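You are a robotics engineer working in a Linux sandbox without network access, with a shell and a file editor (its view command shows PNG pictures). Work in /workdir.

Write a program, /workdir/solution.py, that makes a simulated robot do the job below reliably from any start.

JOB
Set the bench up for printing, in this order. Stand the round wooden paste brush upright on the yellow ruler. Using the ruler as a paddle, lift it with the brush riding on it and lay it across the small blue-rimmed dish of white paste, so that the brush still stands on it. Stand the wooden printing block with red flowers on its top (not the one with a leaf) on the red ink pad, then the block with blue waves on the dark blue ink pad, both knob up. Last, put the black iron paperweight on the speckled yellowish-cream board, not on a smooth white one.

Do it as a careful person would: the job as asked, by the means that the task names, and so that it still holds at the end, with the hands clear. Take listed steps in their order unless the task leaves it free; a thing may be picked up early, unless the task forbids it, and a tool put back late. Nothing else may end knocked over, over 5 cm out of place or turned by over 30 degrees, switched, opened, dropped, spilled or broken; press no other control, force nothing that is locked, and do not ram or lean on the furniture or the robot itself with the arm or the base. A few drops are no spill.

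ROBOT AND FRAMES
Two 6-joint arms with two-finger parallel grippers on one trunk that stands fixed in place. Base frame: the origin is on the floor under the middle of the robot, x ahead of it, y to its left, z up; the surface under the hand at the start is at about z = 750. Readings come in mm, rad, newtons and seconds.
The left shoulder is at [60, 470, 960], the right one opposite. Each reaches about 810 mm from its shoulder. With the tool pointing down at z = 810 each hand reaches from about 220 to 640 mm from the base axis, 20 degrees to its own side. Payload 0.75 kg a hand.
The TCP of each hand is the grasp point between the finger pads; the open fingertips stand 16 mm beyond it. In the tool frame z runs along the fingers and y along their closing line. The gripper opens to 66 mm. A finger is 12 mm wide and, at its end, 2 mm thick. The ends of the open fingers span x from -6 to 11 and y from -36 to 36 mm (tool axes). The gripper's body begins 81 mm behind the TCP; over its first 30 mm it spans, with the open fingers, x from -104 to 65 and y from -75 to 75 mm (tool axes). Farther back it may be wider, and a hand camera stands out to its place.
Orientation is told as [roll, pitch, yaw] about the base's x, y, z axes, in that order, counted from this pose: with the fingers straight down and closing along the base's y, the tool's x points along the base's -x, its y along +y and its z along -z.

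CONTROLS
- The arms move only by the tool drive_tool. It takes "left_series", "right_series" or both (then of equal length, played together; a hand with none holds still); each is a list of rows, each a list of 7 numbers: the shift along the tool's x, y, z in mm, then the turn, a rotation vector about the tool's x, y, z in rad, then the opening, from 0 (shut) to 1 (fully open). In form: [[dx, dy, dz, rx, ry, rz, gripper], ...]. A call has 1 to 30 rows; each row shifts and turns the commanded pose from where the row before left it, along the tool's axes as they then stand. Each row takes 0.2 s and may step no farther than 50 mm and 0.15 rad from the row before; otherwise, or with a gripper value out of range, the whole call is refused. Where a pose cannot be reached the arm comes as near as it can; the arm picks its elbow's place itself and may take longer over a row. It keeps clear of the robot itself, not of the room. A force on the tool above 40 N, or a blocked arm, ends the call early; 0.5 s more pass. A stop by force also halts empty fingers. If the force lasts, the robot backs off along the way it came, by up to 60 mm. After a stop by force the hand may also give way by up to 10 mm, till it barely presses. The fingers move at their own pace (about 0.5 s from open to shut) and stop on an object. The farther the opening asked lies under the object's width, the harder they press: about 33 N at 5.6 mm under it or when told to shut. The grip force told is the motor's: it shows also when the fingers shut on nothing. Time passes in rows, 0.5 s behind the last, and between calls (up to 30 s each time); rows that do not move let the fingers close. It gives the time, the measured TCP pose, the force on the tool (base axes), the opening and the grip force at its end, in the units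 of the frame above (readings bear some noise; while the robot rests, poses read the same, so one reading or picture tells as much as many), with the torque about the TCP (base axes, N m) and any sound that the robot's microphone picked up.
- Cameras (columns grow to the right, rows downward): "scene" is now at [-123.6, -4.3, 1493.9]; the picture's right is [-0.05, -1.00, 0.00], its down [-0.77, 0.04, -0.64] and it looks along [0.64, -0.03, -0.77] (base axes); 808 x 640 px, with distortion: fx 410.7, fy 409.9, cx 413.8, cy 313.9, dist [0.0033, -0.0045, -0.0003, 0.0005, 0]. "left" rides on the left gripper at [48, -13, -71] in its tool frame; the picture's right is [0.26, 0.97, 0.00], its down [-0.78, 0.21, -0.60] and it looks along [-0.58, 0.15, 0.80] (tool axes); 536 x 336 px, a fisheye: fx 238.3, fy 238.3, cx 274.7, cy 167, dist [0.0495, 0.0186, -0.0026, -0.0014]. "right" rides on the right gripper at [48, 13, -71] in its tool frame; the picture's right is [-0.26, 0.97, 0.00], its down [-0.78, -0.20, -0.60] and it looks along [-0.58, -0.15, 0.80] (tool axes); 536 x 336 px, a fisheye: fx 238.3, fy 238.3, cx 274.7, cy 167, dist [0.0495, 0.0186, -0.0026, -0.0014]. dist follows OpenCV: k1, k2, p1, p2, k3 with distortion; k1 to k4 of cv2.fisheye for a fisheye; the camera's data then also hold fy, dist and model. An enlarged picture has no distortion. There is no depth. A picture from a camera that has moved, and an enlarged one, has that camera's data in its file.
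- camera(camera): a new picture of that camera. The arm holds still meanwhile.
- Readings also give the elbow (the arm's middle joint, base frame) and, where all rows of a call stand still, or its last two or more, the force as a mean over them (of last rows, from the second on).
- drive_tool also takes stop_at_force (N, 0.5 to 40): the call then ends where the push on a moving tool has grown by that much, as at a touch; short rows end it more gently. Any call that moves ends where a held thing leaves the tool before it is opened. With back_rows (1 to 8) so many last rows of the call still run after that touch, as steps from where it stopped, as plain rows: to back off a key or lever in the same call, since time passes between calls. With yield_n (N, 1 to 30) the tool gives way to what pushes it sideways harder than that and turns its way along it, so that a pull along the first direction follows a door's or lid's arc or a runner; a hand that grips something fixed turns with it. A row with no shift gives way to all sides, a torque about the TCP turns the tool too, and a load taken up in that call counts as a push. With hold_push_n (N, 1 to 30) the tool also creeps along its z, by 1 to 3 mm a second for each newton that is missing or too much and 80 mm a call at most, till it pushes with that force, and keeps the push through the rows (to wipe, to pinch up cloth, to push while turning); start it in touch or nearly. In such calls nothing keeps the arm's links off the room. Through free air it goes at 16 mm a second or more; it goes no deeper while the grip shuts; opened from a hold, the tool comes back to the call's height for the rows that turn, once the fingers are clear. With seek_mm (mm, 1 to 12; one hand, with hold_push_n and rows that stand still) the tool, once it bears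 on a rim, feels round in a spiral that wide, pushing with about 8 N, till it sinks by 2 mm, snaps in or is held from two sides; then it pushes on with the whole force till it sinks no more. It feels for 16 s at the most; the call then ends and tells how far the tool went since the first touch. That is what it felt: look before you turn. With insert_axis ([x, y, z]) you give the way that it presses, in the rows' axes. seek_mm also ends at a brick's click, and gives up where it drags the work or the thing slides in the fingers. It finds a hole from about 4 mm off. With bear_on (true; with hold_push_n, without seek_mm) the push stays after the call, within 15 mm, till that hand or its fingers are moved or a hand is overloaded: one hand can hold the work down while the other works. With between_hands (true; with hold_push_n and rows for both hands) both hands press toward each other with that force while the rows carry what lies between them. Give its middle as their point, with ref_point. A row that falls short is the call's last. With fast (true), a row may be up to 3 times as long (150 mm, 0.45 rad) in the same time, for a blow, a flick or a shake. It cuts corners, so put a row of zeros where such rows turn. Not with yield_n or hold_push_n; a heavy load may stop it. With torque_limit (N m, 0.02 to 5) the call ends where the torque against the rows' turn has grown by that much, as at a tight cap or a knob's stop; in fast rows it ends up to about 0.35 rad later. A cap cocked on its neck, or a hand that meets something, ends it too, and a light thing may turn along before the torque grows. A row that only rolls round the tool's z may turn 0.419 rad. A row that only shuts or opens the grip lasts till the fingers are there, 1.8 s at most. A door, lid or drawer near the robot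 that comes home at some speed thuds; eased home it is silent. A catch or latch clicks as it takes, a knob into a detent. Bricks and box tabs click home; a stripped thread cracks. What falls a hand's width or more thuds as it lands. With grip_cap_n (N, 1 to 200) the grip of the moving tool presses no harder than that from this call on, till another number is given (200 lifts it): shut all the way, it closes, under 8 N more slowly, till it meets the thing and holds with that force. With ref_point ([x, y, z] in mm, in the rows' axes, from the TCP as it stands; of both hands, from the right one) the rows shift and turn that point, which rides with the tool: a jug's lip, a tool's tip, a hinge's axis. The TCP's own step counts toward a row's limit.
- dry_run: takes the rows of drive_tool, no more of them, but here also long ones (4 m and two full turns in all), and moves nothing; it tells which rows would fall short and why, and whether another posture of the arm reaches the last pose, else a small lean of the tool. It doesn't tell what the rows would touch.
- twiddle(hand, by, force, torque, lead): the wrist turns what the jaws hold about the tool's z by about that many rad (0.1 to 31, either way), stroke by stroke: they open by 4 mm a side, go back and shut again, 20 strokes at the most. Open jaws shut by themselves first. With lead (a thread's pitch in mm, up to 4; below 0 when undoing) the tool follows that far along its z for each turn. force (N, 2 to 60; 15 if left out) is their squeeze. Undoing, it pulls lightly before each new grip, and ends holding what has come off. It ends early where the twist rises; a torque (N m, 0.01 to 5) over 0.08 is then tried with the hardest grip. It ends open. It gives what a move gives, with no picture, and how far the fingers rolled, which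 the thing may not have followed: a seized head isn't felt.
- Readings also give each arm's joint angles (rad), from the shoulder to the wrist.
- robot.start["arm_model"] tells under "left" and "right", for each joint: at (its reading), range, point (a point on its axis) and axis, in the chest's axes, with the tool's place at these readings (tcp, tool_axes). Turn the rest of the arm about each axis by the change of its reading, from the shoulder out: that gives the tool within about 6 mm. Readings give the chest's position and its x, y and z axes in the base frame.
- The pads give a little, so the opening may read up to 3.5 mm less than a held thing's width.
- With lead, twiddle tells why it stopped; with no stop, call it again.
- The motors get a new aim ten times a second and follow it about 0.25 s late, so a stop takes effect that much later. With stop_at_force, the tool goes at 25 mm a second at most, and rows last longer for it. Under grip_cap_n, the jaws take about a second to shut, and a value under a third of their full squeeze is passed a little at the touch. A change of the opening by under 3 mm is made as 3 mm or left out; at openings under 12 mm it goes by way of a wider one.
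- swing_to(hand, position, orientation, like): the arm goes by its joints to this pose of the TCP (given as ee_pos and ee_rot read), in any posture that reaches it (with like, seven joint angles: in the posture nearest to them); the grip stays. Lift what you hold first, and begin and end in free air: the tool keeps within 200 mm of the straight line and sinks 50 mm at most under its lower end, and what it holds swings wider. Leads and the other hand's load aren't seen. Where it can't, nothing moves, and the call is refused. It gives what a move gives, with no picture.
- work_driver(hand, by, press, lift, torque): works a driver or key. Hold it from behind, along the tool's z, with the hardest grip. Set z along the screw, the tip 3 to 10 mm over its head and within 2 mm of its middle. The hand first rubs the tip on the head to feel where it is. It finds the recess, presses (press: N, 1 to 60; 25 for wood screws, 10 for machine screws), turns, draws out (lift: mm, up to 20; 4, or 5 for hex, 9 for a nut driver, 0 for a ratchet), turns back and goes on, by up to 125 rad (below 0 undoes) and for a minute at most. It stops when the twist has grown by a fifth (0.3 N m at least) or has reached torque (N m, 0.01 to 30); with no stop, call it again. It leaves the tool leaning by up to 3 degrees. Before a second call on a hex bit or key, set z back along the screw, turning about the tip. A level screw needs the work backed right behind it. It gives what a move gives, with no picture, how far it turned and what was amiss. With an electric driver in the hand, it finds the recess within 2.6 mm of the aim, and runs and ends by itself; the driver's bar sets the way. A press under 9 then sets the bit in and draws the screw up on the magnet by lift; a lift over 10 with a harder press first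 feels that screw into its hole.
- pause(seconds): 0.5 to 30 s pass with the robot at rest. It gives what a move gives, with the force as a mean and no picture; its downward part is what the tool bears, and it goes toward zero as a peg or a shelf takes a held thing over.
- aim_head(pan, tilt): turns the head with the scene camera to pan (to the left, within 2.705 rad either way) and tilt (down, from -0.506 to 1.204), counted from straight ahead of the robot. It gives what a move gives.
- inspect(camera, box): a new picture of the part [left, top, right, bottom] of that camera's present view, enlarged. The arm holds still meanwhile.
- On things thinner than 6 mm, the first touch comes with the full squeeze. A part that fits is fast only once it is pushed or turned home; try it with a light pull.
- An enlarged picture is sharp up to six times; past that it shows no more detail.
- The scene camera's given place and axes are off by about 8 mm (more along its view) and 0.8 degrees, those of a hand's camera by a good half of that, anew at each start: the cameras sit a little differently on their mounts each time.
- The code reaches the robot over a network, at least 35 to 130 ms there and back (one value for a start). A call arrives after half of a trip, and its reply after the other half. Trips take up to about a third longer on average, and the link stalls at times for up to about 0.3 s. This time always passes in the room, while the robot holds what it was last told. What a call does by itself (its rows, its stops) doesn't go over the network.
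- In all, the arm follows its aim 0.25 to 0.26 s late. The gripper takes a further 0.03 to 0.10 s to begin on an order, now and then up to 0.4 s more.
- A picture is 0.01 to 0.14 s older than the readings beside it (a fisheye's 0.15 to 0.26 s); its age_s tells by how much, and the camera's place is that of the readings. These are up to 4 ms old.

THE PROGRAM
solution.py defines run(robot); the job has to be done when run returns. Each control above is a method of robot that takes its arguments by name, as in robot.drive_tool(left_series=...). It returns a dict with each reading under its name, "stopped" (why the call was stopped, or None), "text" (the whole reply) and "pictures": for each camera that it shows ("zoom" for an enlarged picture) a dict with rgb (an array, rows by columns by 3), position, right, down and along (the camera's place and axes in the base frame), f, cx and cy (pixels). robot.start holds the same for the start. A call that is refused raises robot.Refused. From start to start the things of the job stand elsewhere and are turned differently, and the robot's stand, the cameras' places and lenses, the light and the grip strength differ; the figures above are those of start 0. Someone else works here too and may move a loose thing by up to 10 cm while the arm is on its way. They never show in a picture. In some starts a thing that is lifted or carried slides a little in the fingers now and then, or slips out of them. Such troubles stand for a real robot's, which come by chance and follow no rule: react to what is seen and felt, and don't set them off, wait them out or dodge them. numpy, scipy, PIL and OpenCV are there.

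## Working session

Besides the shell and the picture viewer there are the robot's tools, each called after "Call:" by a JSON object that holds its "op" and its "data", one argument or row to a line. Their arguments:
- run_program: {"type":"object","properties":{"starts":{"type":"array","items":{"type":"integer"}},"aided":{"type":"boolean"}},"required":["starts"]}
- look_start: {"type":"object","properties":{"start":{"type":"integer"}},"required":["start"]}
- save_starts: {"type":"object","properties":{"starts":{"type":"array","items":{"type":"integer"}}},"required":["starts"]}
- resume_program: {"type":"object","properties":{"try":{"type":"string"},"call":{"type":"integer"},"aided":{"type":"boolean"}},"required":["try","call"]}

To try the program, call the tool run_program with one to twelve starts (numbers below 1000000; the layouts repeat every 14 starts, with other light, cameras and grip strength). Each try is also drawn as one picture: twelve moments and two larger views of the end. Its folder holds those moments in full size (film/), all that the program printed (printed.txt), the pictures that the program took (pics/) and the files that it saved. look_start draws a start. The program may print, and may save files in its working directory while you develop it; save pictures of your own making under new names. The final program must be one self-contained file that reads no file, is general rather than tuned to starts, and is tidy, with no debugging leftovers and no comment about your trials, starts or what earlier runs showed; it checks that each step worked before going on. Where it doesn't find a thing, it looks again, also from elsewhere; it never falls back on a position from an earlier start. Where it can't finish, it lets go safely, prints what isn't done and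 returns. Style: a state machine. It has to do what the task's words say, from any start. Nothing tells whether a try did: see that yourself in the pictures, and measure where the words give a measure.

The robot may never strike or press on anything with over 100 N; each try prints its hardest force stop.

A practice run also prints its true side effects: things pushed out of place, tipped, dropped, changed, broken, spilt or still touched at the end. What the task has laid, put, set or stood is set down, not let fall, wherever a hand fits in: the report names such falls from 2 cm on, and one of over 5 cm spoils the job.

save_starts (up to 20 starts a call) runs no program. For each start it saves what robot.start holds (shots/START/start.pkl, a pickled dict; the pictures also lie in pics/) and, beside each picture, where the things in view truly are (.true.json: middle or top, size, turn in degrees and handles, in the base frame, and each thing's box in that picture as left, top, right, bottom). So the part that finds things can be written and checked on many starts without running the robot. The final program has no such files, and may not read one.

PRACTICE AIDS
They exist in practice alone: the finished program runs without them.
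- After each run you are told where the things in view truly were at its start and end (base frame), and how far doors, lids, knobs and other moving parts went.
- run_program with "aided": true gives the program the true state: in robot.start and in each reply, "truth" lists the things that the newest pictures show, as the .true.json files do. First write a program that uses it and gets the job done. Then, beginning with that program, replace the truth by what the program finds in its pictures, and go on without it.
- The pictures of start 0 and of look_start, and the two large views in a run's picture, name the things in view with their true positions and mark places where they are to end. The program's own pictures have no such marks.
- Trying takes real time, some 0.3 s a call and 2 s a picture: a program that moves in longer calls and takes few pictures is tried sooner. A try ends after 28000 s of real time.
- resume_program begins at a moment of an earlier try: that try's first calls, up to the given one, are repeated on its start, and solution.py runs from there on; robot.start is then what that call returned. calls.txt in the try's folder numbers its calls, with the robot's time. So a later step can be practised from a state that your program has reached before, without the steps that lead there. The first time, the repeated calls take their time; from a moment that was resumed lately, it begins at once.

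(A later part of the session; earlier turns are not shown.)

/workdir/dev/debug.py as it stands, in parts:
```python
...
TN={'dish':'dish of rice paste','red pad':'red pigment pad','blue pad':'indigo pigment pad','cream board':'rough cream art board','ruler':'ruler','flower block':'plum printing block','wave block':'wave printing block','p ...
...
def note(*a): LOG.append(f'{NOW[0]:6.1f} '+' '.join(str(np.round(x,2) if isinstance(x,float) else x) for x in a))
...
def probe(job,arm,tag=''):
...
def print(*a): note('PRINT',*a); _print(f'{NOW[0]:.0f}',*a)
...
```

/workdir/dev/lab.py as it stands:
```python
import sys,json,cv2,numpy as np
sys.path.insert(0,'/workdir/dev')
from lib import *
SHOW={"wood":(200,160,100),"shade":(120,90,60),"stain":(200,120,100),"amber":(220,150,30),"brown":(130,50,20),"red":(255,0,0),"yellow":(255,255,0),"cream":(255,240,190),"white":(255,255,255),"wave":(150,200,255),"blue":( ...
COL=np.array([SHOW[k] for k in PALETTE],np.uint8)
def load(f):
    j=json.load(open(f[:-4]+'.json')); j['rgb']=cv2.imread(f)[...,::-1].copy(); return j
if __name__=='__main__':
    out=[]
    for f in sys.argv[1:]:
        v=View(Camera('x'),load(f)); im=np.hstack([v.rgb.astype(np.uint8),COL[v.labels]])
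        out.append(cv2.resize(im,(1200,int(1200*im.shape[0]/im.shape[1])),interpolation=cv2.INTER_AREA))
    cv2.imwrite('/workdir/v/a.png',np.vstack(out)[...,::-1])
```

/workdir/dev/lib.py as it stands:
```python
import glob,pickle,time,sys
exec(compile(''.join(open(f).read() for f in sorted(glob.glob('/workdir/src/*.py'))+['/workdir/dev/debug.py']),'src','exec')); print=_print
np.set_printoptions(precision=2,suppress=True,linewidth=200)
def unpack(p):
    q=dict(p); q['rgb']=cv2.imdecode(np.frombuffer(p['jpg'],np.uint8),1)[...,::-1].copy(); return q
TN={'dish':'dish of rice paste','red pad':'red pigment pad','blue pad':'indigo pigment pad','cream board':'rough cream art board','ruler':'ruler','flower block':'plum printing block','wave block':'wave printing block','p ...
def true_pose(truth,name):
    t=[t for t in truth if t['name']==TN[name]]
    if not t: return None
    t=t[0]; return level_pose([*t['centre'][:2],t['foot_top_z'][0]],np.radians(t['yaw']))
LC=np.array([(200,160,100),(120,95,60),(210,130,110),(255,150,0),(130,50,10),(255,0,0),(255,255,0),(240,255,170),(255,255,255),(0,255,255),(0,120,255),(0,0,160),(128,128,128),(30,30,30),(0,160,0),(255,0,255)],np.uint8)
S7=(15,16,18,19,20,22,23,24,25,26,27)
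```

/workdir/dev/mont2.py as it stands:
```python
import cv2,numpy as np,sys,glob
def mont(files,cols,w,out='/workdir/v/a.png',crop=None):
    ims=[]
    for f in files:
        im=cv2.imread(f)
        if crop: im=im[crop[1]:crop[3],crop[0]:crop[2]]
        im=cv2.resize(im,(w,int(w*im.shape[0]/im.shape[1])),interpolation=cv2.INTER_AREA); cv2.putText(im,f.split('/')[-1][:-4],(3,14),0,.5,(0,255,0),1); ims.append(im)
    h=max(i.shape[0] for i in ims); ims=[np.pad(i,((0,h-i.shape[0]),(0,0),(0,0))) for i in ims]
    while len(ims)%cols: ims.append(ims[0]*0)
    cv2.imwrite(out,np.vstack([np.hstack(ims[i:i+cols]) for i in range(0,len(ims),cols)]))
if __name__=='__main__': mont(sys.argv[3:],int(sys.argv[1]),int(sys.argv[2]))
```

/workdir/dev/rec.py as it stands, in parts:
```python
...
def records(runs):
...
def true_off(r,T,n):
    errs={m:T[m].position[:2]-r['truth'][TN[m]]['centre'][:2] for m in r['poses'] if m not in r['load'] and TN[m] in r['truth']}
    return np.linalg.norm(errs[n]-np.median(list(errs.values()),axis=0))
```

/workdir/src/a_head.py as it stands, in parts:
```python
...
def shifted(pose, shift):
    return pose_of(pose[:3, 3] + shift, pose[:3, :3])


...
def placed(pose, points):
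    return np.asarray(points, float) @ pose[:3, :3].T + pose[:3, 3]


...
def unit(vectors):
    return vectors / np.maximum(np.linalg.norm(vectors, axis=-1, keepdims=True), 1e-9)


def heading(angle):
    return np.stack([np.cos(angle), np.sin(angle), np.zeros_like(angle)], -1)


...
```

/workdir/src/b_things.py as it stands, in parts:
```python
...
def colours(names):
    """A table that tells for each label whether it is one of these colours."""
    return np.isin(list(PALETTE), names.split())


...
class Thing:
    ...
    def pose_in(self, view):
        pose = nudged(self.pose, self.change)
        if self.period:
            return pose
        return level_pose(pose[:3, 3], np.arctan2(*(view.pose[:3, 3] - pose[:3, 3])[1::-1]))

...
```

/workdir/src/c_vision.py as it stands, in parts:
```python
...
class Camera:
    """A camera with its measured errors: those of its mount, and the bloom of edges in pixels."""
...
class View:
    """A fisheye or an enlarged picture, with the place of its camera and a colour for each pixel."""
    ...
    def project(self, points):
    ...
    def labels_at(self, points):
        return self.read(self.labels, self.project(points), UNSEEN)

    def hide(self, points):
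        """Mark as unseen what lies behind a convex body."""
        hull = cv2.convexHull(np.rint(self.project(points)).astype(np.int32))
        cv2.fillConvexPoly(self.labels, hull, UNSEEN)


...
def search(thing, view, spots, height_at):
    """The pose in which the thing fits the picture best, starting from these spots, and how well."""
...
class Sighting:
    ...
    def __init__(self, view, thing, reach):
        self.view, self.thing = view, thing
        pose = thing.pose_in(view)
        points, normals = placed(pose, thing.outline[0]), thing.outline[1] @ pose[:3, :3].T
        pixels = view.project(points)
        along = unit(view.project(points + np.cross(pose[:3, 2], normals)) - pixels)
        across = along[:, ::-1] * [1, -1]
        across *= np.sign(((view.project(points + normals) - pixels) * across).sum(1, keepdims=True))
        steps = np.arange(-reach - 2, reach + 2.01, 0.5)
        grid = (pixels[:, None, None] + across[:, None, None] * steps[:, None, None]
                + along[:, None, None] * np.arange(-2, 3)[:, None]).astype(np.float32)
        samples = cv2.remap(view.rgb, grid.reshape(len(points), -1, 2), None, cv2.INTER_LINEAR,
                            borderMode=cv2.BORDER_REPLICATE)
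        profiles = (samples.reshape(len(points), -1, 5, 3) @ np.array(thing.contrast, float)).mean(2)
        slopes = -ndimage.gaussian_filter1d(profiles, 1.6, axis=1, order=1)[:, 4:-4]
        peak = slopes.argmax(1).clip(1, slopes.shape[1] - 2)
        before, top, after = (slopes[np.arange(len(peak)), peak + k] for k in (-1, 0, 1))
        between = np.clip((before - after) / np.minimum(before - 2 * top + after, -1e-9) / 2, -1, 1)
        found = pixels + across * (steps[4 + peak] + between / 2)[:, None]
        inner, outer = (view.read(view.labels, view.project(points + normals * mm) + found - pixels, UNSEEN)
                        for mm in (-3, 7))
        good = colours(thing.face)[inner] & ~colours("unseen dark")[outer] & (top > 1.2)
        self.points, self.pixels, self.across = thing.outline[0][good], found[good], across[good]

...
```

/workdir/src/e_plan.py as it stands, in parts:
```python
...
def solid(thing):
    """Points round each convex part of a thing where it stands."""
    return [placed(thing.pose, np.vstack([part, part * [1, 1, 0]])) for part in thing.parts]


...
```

```bash
cd /workdir/dev; cat > t10.py <<'E'
from rec import *
from lab import COL
rows=[]
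want={('011_start11','set_down','ruler'),('011_start6','set_down','paperweight'),('011_start3','approach','ruler'),('011_start0','set_down','flower block'),('011_start5','set_down','ruler')}
for run in sorted({w[0] for w in want}):
  for name,r,T,V in records(run):
    k=(name,r['tag'],r['thing'])
    if k in want:
        want.remove(k); ims=[]
        sup=[n for n in V if n not in('hand',r['thing'])][0]
        for v in (V[sup],V['hand']):
            a=v.rgb.astype(np.uint8); b=COL[v.labels].copy()
            for q in v.project(placed(T[sup].pose_in(v),T[sup].outline[0])): cv2.circle(b,tuple(q.round().astype(int).tolist()),2,(0,255,0),-1)
            ims+=[cv2.resize(i,(340 if v.fisheye is None else 410,257),interpolation=cv2.INTER_AREA) for i in (a,b)]
        rows.append(np.hstack(ims))
cv2.imwrite('/workdir/v/a.png',np.vstack(rows)[...,::-1])
E
python t10.py
```

```text
Traceback (most recent call last):
  File "/workdir/dev/t10.py", line 6, in <module>
    for name,r,T,V in records(run):
                      ~~~~~~~^^^^^
  File "/workdir/dev/rec.py", line 17, in records
    V['hand']=view_of(r['hand'],r['parts'][r['side']][:2]+car)
              ~~~~~~~^^^^^^^^^^^^^^^^^^^^^^^^^^^^^^^^^^^^^^^^^
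  File "/workdir/dev/rec.py", line 3, in view_of
    v=View.__new__(View); v.camera=Camera('hand' if p['fisheye'] else 'scene'); v.camera.bloom=p['bloom']
                                                    ~^^^^^^^^^^^
ValueError: The truth value of an array with more than one element is ambiguous. Use a.any() or a.all()
```

View /workdir/v/a.png

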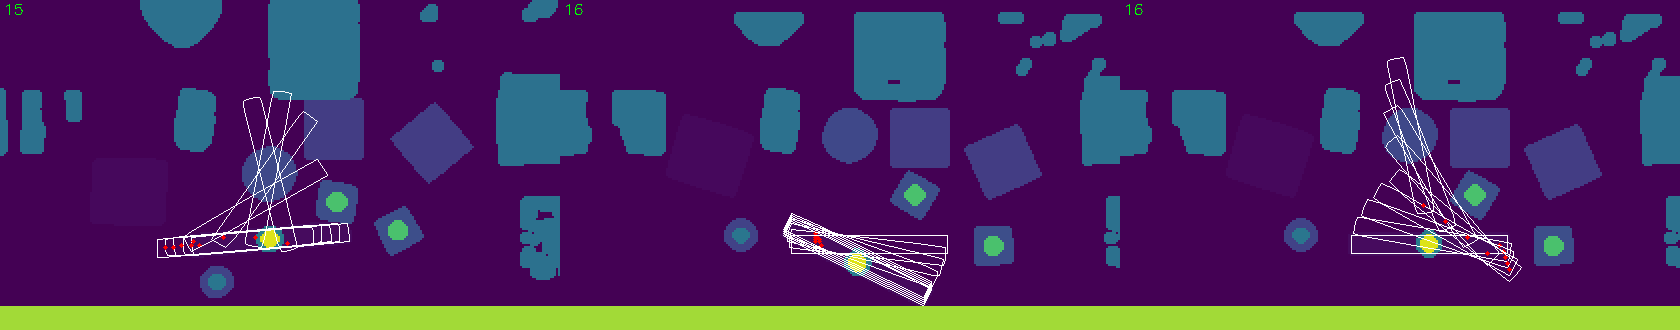

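```bash
cd /workdir/dev; sed -i "s/'hand' if p\['fisheye'\] else/'hand' if p['fisheye'] is not None else/" rec.py; python t10.py
```

```text
(no output)
```

View /workdir/v/a.png

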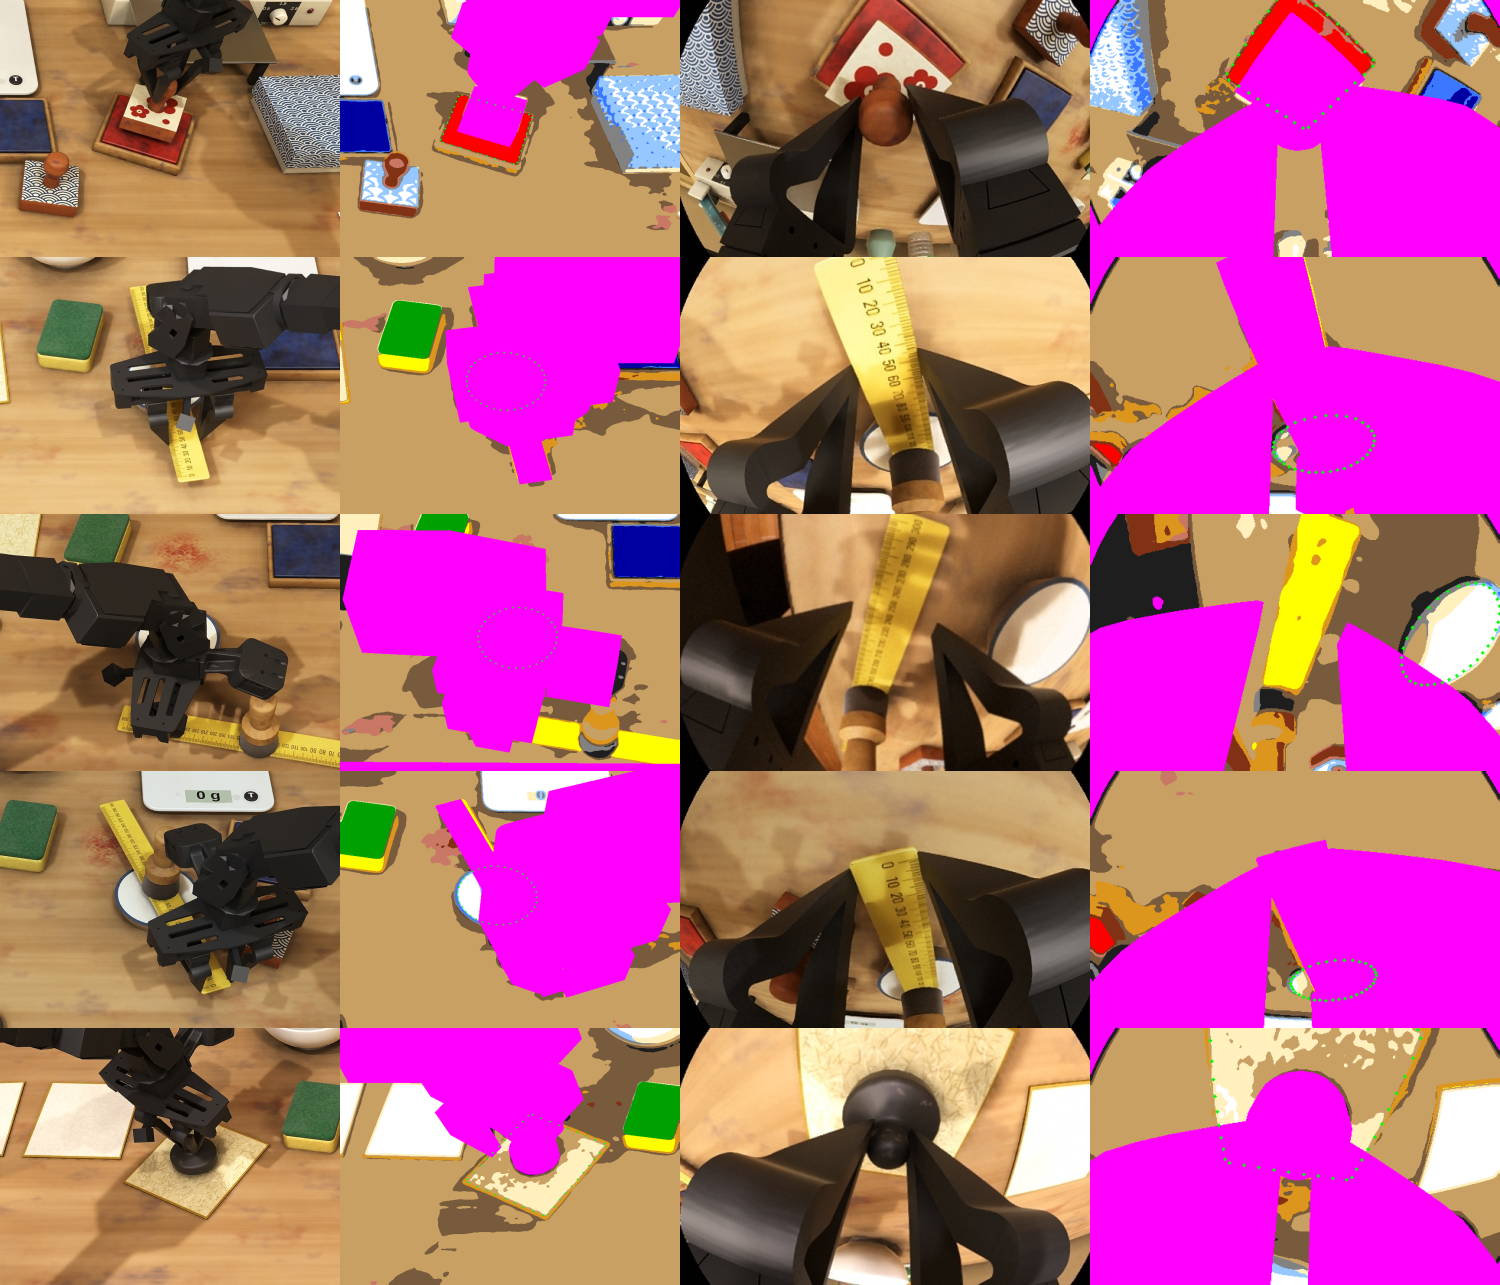

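```bash
cd /workdir/dev; cat > t11.py <<'E'
from rec import *
import copy
def edges(view,thing,reach):
    pose = thing.pose_in(view)
    points, normals = placed(pose, thing.outline[0]), thing.outline[1] @ pose[:3, :3].T
    pixels = view.project(points)
    along = unit(view.project(points + np.cross(pose[:3, 2], normals)) - pixels)
    across = along[:, ::-1] * [1, -1]
    across *= np.sign(((view.project(points + normals) - pixels) * across).sum(1, keepdims=True))
    steps = np.arange(-reach - 2, reach + 2.01, 0.5)
    grid = (pixels[:, None, None] + across[:, None, None] * steps[:, None, None] + along[:, None, None] * np.arange(-2, 3)[:, None]).astype(np.float32)
    samples = cv2.remap(view.rgb, grid.reshape(len(points), -1, 2), None, cv2.INTER_LINEAR, borderMode=cv2.BORDER_REPLICATE)
    profiles = (samples.reshape(len(points), -1, 5, 3) @ np.array(thing.contrast, float)).mean(2)
    slopes = -ndimage.gaussian_filter1d(profiles, 1.6, axis=1, order=1)[:, 4:-4]
    top=slopes.max(1); bright=samples.mean((1,2))+10
    inner,outer=(view.labels_at(points+normals*mm) for mm in(-4,6))
    vis=~colours('unseen')[inner]&~colours('unseen dark')[outer]
    if thing.period or thing.seat: vis&=~colours('dark')[inner]
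    size=np.linalg.norm(view.project(points+normals)-pixels,axis=1)
    vis&=size>.35
    return top[vis],(top/bright)[vis],inner[vis]
D=[]; rng=np.random.default_rng(0)
for name,r,T,V in records('011*'):
    hv=[v for n,v in V.items() if n!='hand']; views=[hv[0],V['hand']] if hv else [V['hand']]
    for n in reversed(list(T)):
        t=T[n]
        if t.pose is None or n in r['load']: continue
        role=n in V
        if n in V: vs=[V[n],V['hand']]
        else: vs=views
        p0=t.pose; E=[]
        for k in range(13):
            t.pose=p0 if k==0 else shifted(p0,heading(rng.uniform(0,7))*rng.uniform(30,100))
            E.append([edges(v,t,3) for v in vs])
        t.pose=p0
        D.append((name,r['t'],r['tag'],n,role,true_off(r,T,n) if TN[n] in r['truth'] else 0,E))
        for v in V.values():
            for p in solid(t): v.hide(p)
pickle.dump(D,open('/tmp/D.pkl','wb'))
for n in TN:
    for i,w in enumerate(('head','hand')):
        a=np.concatenate([d[6][0][i][1] for d in D if d[3]==n and d[5]<5 and len(d[6][0])>1]); b=np.concatenate([e[i][1] for d in D if d[3]==n and len(d[6][0])>1 for e in d[6][1:]])
        if len(a): print(n,w,len(a),'true',np.percentile(a,[5,10,25,50])*100,'off',np.percentile(b,[50,75,85,95])*100)
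E
python t11.py
```

```text
dish head 908 true [14.69 15.88 18.27 19.75] off [0.22 0.48 0.72 1.92]
dish hand 765 true [ 8.16  8.95  9.97 12.46] off [0.31 0.91 1.56 5.07]
red pad head 984 true [ 7.6   8.13  9.29 10.62] off [0.2  0.45 0.74 2.08]
red pad hand 845 true [ 6.31  7.47  8.76 10.15] off [0.35 0.9  1.71 6.3 ]
blue pad head 983 true [10.41 10.94 12.2  13.55] off [0.16 0.57 0.94 1.98]
blue pad hand 868 true [ 4.06  6.69 10.23 12.13] off [0.44 1.46 2.54 6.26]
cream board head 693 true [11.34 11.68 12.16 12.81] off [0.36 0.86 1.4  2.94]
cream board hand 669 true [5.32 6.31 7.55 8.67] off [0.42 0.99 1.78 7.19]
ruler head 3212 true [6.26 6.83 7.69 8.71] off [0.27 0.56 0.79 2.57]
ruler hand 1901 true [3.66 4.28 5.57 6.94] off [0.36 0.78 1.3  4.88]
flower block head 877 true [ 0.55  1.27 14.39 19.87] off [0.33 0.69 1.11 4.05]
flower block hand 574 true [ 1.56  4.29  9.1  13.4 ] off [0.44 1.03 1.89 6.65]
wave block head 1831 true [0.44 2.18 4.93 6.82] off [0.17 0.63 1.5  3.42]
wave block hand 1109 true [0.51 2.28 4.39 5.74] off [0.3  1.19 2.07 4.46]
paperweight head 566 true [ 7.17  8.89 12.16 15.54] off [0.14 0.29 0.44 1.33]
paperweight hand 443 true [ 7.12  7.88  9.47 11.5 ] off [0.16 0.41 0.8  3.37]
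brush head 1330 true [ 4.4   5.31  8.18 11.07] off [ 0.28  1.23  3.18 10.33]
brush hand 1015 true [ 2.48  3.62  6.55 10.8 ] off [0.46 2.08 4.14 7.62]
```

```bash
cd /workdir/dev; cat > t12.py <<'E'
import pickle,numpy as np
D=pickle.load(open('/tmp/D.pkl','rb'))
def cnt(e,th): 
    a=np.concatenate([x[1] for x in e]); return (a>th).sum(),len(a)
for th,N,tau in((.03,4,.5),(.03,6,.5),(.03,6,.6),(.03,4,.6),(.025,5,.6),(.03,5,.7)):
    al=lambda e:(lambda f,v:v-f>=N and f<tau*v)(*cnt(e,th))
    fa=[(d[0][9:],d[1],d[2],d[3],d[4],cnt(d[6][0],th)) for d in D if d[5]<6 and al(d[6][0])]
    real=[(d[3],round(d[5]),al(d[6][0]),cnt(d[6][0],th)) for d in D if d[5]>=6]
    print(th,N,tau,'FA',len(fa),'of',len(D),'det',{n[:4]:round(np.mean([al(e) for d in D if d[3]==n and d[4] for e in d[6][1:]]),2).item() for n in dict.fromkeys(d[3] for d in D)})
    if (N,tau)==(4,.6): 
        for x in fa: print('   ',*x[:5],int(x[5][0]),x[5][1])
        print([(a,b,bool(c),int(d[0]),d[1]) for a,b,c,d in real])
print([(d[0][9:],d[2][:3],d[3],int(cnt(d[6][0],.03)[0]),cnt(d[6][0],.03)[1]) for d in D if d[4] and cnt(d[6][0],.03)[1]<12])
E
python t12.py
```

```text
0.03 4 0.5 FA 0 of 1181 det {'brus': 0.69, 'pape': 0.95, 'wave': 1.0, 'flow': 1.0, 'rule': 0.95, 'crea': 0.98, 'blue': 1.0, 'red ': 0.98, 'dish': 0.94}
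0.03 6 0.5 FA 0 of 1181 det {'brus': 0.69, 'pape': 0.95, 'wave': 1.0, 'flow': 1.0, 'rule': 0.95, 'crea': 0.97, 'blue': 1.0, 'red ': 0.98, 'dish': 0.9}
0.03 6 0.6 FA 1 of 1181 det {'brus': 0.72, 'pape': 0.95, 'wave': 1.0, 'flow': 1.0, 'rule': 0.95, 'crea': 0.98, 'blue': 1.0, 'red ': 0.98, 'dish': 0.9}
0.03 4 0.6 FA 1 of 1181 det {'brus': 0.72, 'pape': 0.95, 'wave': 1.0, 'flow': 1.0, 'rule': 0.95, 'crea': 0.99, 'blue': 1.0, 'red ': 0.98, 'dish': 0.94}
    9 830.2 approach flower block False 8 14
[('ruler', 12, False, 76, 83), ('ruler', 12, False, 70, 76), ('ruler', 8, False, 26, 29), ('ruler', 8, False, 4, 6), ('dish', 645, False, 0, 0), ('brush', 11, True, 7, 20), ('dish', 648, False, 0, 0), ('brush', 583, False, 41, 52), ('ruler', 6, False, 75, 78), ('brush', 571, False, 37, 52), ('brush', 583, False, 42, 52), ('brush', 751, False, 22, 28), ('brush', 585, False, 44, 52), ('flower block', 82, True, 0, 69), ('dish', 64, True, 0, 21), ('cream board', 11, True, 25, 44), ('cream board', 11, True, 26, 45), ('cream board', 11, True, 24, 43), ('cream board', 11, True, 25, 44), ('cream board', 12, True, 25, 44), ('cream board', 12, True, 25, 44), ('flower block', 71, True, 0, 65), ('wave block', 74, True, 2, 59), ('dish', 89, True, 0, 8), ('wave block', 390, False, 0, 0), ('brush', 609, False, 35, 52), ('ruler', 13, False, 0, 0), ('brush', 621, False, 37, 52), ('ruler', 13, False, 0, 0), ('brush', 611, False, 36, 52), ('ruler', 13, False, 0, 0), ('brush', 628, False, 41, 52), ('ruler', 13, False, 0, 0), ('brush', 625, False, 34, 52), ('ruler', 13, False, 0, 0)]
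0.025 5 0.6 FA 1 of 1181 det {'brus': 0.7, 'pape': 0.95, 'wave': 1.0, 'flow': 1.0, 'rule': 0.95, 'crea': 0.98, 'blue': 1.0, 'red ': 0.98, 'dish': 0.92}
0.03 5 0.7 FA 6 of 1181 det {'brus': 0.81, 'pape': 0.95, 'wave': 1.0, 'flow': 1.0, 'rule': 0.96, 'crea': 0.98, 'blue': 1.0, 'red ': 0.98, 'dish': 0.92}
[('0', 'app', 'red pad', 2, 2), ('1', 'set', 'dish', 10, 10), ('10', 'app', 'dish', 0, 0), ('11', 'set', 'dish', 4, 4), ('11', 'set', 'dish', 5, 5), ('2', 'set', 'dish', 6, 6), ('2', 'set', 'dish', 4, 4), ('5', 'app', 'cream board', 7, 7), ('7', 'set', 'dish', 10, 10), ('8', 'set', 'dish', 6, 6), ('9', 'set', 'dish', 0, 8)]
```

```bash
cd /workdir; grep "locate cream" runs/011_start6/log.txt | cut -c1-90 | head -7; for s in 0 1 2 3 4 5 6 7 8 9 10 11; do grep locate runs/011_start$s/log.txt | awk -v s=$s '{n=$0; sub(/\[.*/,"",n); k=split(n,a," "); if (a[k-1]<0.8 || a[k]<0.5) print s, $0}' | cut -c1-80 | awk '{key=$4 $5; if (c[key]++<2) print}'; done | head -60; grep -h "fit " runs/011*/log.txt
```

```text
   5.1     locate cream board 1.0 0.42 [18.9 21.9  0. ]
 117.0     locate cream board 1.0 0.52 [16.9 18.2  0. ]
 117.0     locate cream board 1.0 1.0 [6.  5.3 0. ]
 184.3     locate cream board 1.0 1.0 [6.  5.3 0. ]
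 233.8     locate cream board 1.0 1.0 [6.  5.3 0. ]
 277.2     locate cream board 1.0 1.0 [6.  5.3 0. ]
 321.2     locate cream board 1.0 1.0 [6.  5.3 0. ]
0  299.1     locate red pad 0.77 0.75 [ 1.7 -1.4  0. ]
0  343.9     locate red pad 0.77 0.75 [ 1.7 -1.4  0. ]
0  343.9     locate blue pad 0.73 0.69 [ 1.9 -1.5  0. ]
0  396.7     locate blue pad 0.73 0.67 [ 1.9 -1.5  0. ]
1    5.3     locate blue pad 0.98 0.44 [-5.   8.4  0. ]
1    5.3     locate paperweight 0.88 0.46 [-0.6  4.3  0. ]
1  123.2     locate blue pad 1.0 0.44 [-5.   8.4  0. ]
1  123.2     locate paperweight 0.88 0.46 [-0.6  4.3  0. ]
1  391.1     locate red pad 0.77 0.69 [-3.7  4.8  0. ]
1  440.6     locate red pad 0.77 0.69 [-3.7  4.8  0. ]
2  315.4     locate dish 0.6 0.08 [ -27.2 -499.2    0. ]
2  315.4     locate dish 0.58 0.33 [  64.7 -643.     0. ]
2  315.4     locate blue pad 0.8 0.36 [ 0.3 -0.2  0. ]
2  394.5     locate dish 0.63 0.25 [  66.6 -645.6    0. ]
2  394.5     locate blue pad 0.83 0.36 [ 0.3 -0.2  0. ]
2  543.8     locate brush 0.73 0.27 [ 203.6 -547.8    7. ]
2  677.9     locate brush 0.69 0.38 [ 206.  -533.9    7. ]
2  809.6     locate brush 0.75 0.27 [ 205.6 -547.3    7. ]
2  941.4     locate brush 0.68 0.23 [ 289.5 -694.3    7. ]
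2 1080.2     locate brush 0.69 0.27 [ 207.2 -548.6    7. ]
3    4.9     locate dish 1.0 0.47 [-10.4 -17.6   0. ]
3    4.9     locate red pad 1.0 0.47 [-20.3 -10.6   0. ]
3    4.9     locate blue pad 0.94 0.33 [-17.1 -15.4   0. ]
3    4.9     locate cream board 1.0 0.48 [-13.8 -23.5   0. ]
3  119.0     locate dish 1.0 0.47 [-10.5 -17.6   0. ]
3  119.0     locate red pad 1.0 0.47 [-20.3 -10.6   0. ]
3  119.0     locate blue pad 0.94 0.39 [-17.1 -15.1   0. ]
3  119.0     locate cream board 1.0 0.48 [-13.8 -23.5   0. ]
4  331.1     locate red pad 0.77 0.78 [-1.8  3.2  0. ]
4  384.5     locate red pad 0.77 0.78 [-1.8  3.2  0. ]
4  384.5     locate blue pad 0.7 0.44 [-4.   2.9  0. ]
4  418.1     locate blue pad 0.7 0.44 [-4.   2.9  0. ]
4  418.1     locate cream board 0.68 0.42 [-1.4  2.8  0. ]
4  433.1     locate cream board 0.68 0.48 [-1.5  2.8  0. ]
5    5.5     locate red pad 1.0 0.47 [ 13.9 -13.8   0. ]
5  118.8     locate red pad 1.0 0.47 [ 16.3 -14.    0. ]
5  336.7     locate blue pad 0.72 0.69 [ 0.8 -6.   0. ]
5  387.3     locate blue pad 0.72 0.69 [ 0.8 -6.   0. ]
6    5.1     locate blue pad 1.0 0.44 [19.1  9.6  0. ]
6    5.1     locate cream board 1.0 0.42 [18.9 21.9  0. ]
6  117.0     locate blue pad 1.0 0.44 [19.   9.6  0. ]
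6  233.8     locate dish 0.77 0.58 [7.  4.4 0. ]
6  277.2     locate dish 0.77 0.58 [7.  4.4 0. ]
6  277.2     locate red pad 0.79 0.67 [7.  4.1 0. ]
6  321.2     locate red pad 0.79 0.67 [7.  4.1 0. ]
6  358.2     locate cream board 0.64 0.48 [ 3.  15.1  0. ]
6  367.9     locate dish 0.78 0.58 [7.  4.5 0. ]
6  379.6     locate dish 0.78 0.58 [7.  4.5 0. ]
7  311.7     locate red pad 0.79 0.67 [ 0.8 -1.1  0. ]
7  358.1     locate red pad 0.79 0.67 [ 0.8 -1.1  0. ]
7  358.1     locate blue pad 0.72 0.5 [ 2.  -1.1  0. ]
7  403.8     locate blue pad 0.73 0.5 [ 2.  -1.1  0. ]
8  124.0     locate cream board 0.98 0.48 [23.4  5.8  0. ]
8  312.2     locate red pad 0.78 0.67 [-1.6  0.5  0. ]
8  333.7     locate red pad 0.78 0.67 [-1.6  0.5  0. ]
8  385.6     locate blue pad 0.73 0.64 [-1.4  0.3  0. ]
8  385.6     locate wave block 0.93 0.47 [-0.8 -0.1  0. ]
8  439.6     locate blue pad 0.74 0.61 [-1.4  0.3  0. ]
8  439.6     locate wave block 0.93 0.47 [-0.8 -0.1  0. ]
9  233.6     locate dish 0.62 0.19 [  93.7 -489.3    0. ]
 118.7   fit [np.int64(504), np.int64(724), np.int64(726)] 1980
 123.2   fit [np.int64(352), np.int64(662), np.int64(704)] 1724
 122.8   fit [np.int64(428), np.int64(851), np.int64(863)] 2155
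 121.2   fit [np.int64(435), np.int64(446), np.int64(604)] 1512
 122.4   fit [np.int64(426), np.int64(751), np.int64(819)] 2007
 119.0   fit [np.int64(450), np.int64(605), np.int64(556)] 1623
 123.3   fit [np.int64(488), np.int64(672), np.int64(747)] 1930
 118.8   fit [np.int64(418), np.int64(715), np.int64(611)] 1766
 117.0   fit [np.int64(270), np.int64(406), np.int64(535)] 1225
 119.2   fit [np.int64(487), np.int64(583), np.int64(636)] 1717
 124.0   fit [np.int64(470), np.int64(653), np.int64(866)] 2019
 119.1   fit [np.int64(455), np.int64(559), np.int64(630)] 1654
```

```bash
cd /workdir; python - <<'E'
import re,glob,numpy as np,collections
S=collections.defaultdict(list)
for f in glob.glob('runs/01[01]_start*/log.txt'):
    st=''
    for l in open(f):
        if ' state ' in l: st=l.split()[-1]
        m=re.search(r'locate ([a-z ]+) ([\d.]+) ([\d.]+) \[(.*)\]',l)
        if m and st=='survey':
            e=np.abs(np.array(m[4].split(),float)).max()
            S[m[1],e<30].append((float(m[2]),float(m[3])))
for k,v in sorted(S.items()): v=np.array(v); print(k,len(v),'score',np.percentile(v[:,0],[0,5,50,100]),'share',np.percentile(v[:,1],[0,5,50,100]))
E
python dev/mont2.py 2 700 $(ls runs/011_start2/pics/*zoom.png | tail -2 | head -1) $(ls runs/011_start9/pics/*zoom.png | tail -2 | head -1)
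```

```text
('blue pad', np.True_) 123 score [0.68 0.71 1.   1.  ] share [0.31 0.47 0.69 0.86]
('brush', np.True_) 111 score [0.93 0.98 1.   1.  ] share [0.54 0.62 0.92 1.  ]
('cream board', np.True_) 123 score [0.92  0.921 1.    1.   ] share [0.42 0.78 1.   1.  ]
('dish', np.True_) 123 score [0.77 0.79 0.89 1.  ] share [0.44  0.583 0.67  1.   ]
('flower block', np.True_) 123 score [0.84 0.85 0.89 0.94] share [0.5  0.81 0.83 0.89]
('paperweight', np.True_) 123 score [0.83 0.83 0.97 0.99] share [0.42 0.5  1.   1.  ]
('red pad', np.True_) 123 score [0.73 0.77 1.   1.  ] share [0.47 0.64 0.97 1.  ]
('ruler', np.True_) 123 score [0.83 0.84 0.9  1.  ] share [0.33 0.56 0.82 1.  ]
('wave block', np.True_) 123 score [0.88 0.89 0.92 0.94] share [0.47  0.503 0.83  0.89 ]
```

View /workdir/v/a.png

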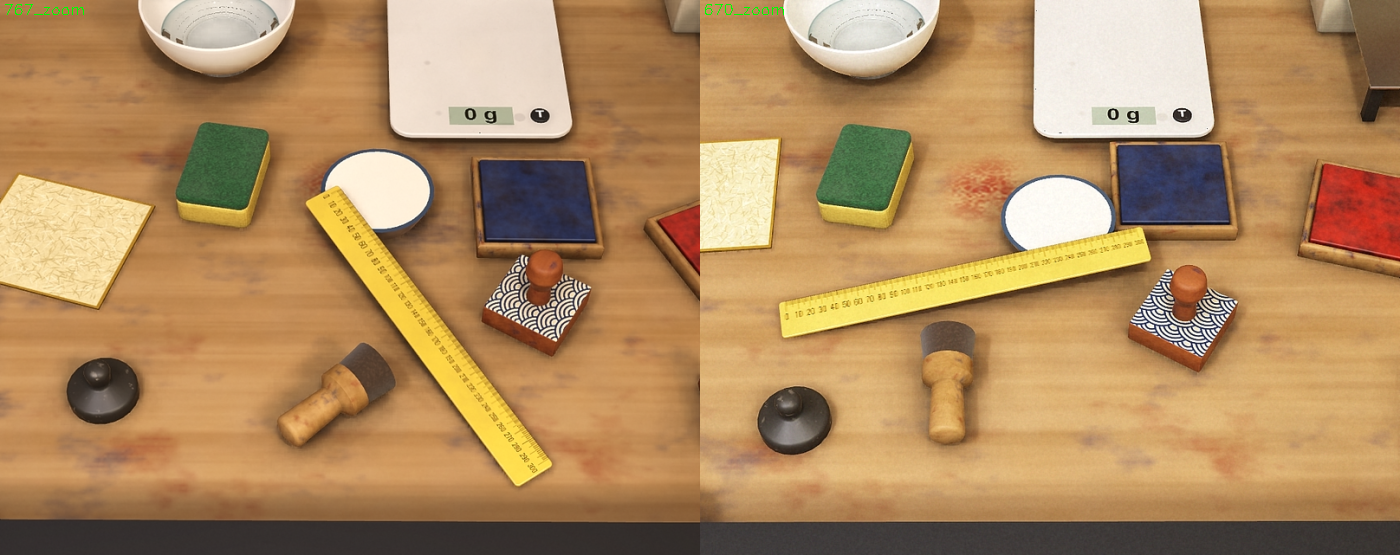

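```bash
cd /workdir; cp -r src /tmp/src_v1
python - <<'E'
import pickle,numpy as np
log=pickle.load(open('runs/007_start15/log.pkl','rb')); print(np.round(log['start']['arm_model']['left']['range'],2).tolist())
E
cd dev; cat > t13.py <<'E'
from lib import *
from lab import load,COL
out=[]
for s in (2,9):
    f=sorted(glob.glob(f'/workdir/runs/011_start{s}/pics/*zoom.png'))[-2]; v=View(Camera('x'),load(f))
    c={2:[310,16,770],9:[322,79,770]}[s]; p=v.project(np.array(c,float)).round().astype(int)
    out.append(np.hstack([cv2.resize(i[p[1]-110:p[1]+110,p[0]-110:p[0]+110],None,fx=1.7,fy=1.7) for i in (v.rgb.astype(np.uint8),COL[v.labels])]))
cv2.imwrite('/workdir/v/a.png',np.hstack(out)[...,::-1])
E
python t13.py
```

```text
[[-3.05, 3.05], [-1.82, 1.22], [0.0, 0.0], [0.03, 3.11], [-3.05, 3.05], [-1.83, 2.2], [-3.05, 3.05]]
```

View /workdir/v/a.png

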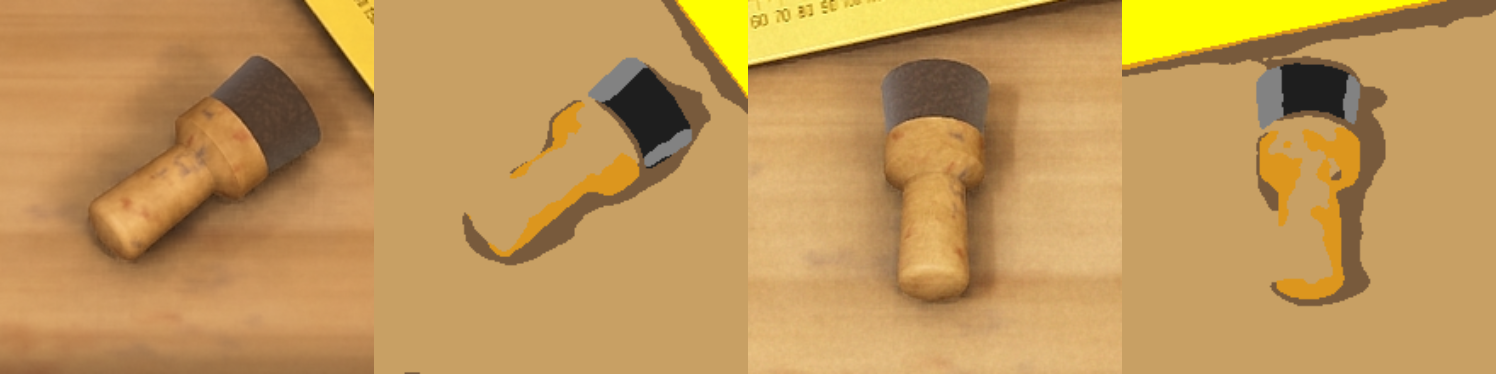

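```bash
cd /workdir; ls; wc -l src/*.py dev/*.py; cat dev/build.sh
```

```text
__pycache__
dev
pics
runs
shots
solution.py
src
start0
v
    92 src/a_head.py
   149 src/b_things.py
   279 src/c_vision.py
   235 src/d_arm.py
   207 src/e_plan.py
   329 src/f_job.py
    23 dev/a2.py
    27 dev/a3.py
    44 dev/arm2.py
    62 dev/base.py
    40 dev/calscene.py
    47 dev/debug.py
    27 dev/e2.py
    36 dev/e3.py
    22 dev/e4.py
    11 dev/e5.py
    29 dev/e6.py
     7 dev/ed.py
    39 dev/exp1.py
    70 dev/handloc.py
    13 dev/lab.py
    12 dev/lib.py
    30 dev/mapx.py
     9 dev/mont.py
    11 dev/mont2.py
    44 dev/off.py
    21 dev/rec.py
    21 dev/shapes.py
    12 dev/t1.py
    16 dev/t10.py
    43 dev/t11.py
    13 dev/t12.py
     8 dev/t13.py
    13 dev/t2.py
    20 dev/t3.py
    39 dev/t4.py
    21 dev/t5.py
    22 dev/t6.py
    50 dev/t7.py
    21 dev/t8.py
    12 dev/t9.py
    56 dev/vis.py
  2282 total
#!/bin/bash
cd /workdir; cat src/*.py dev/debug.py > solution.py; python -m py_compile solution.py && wc -l solution.py
```

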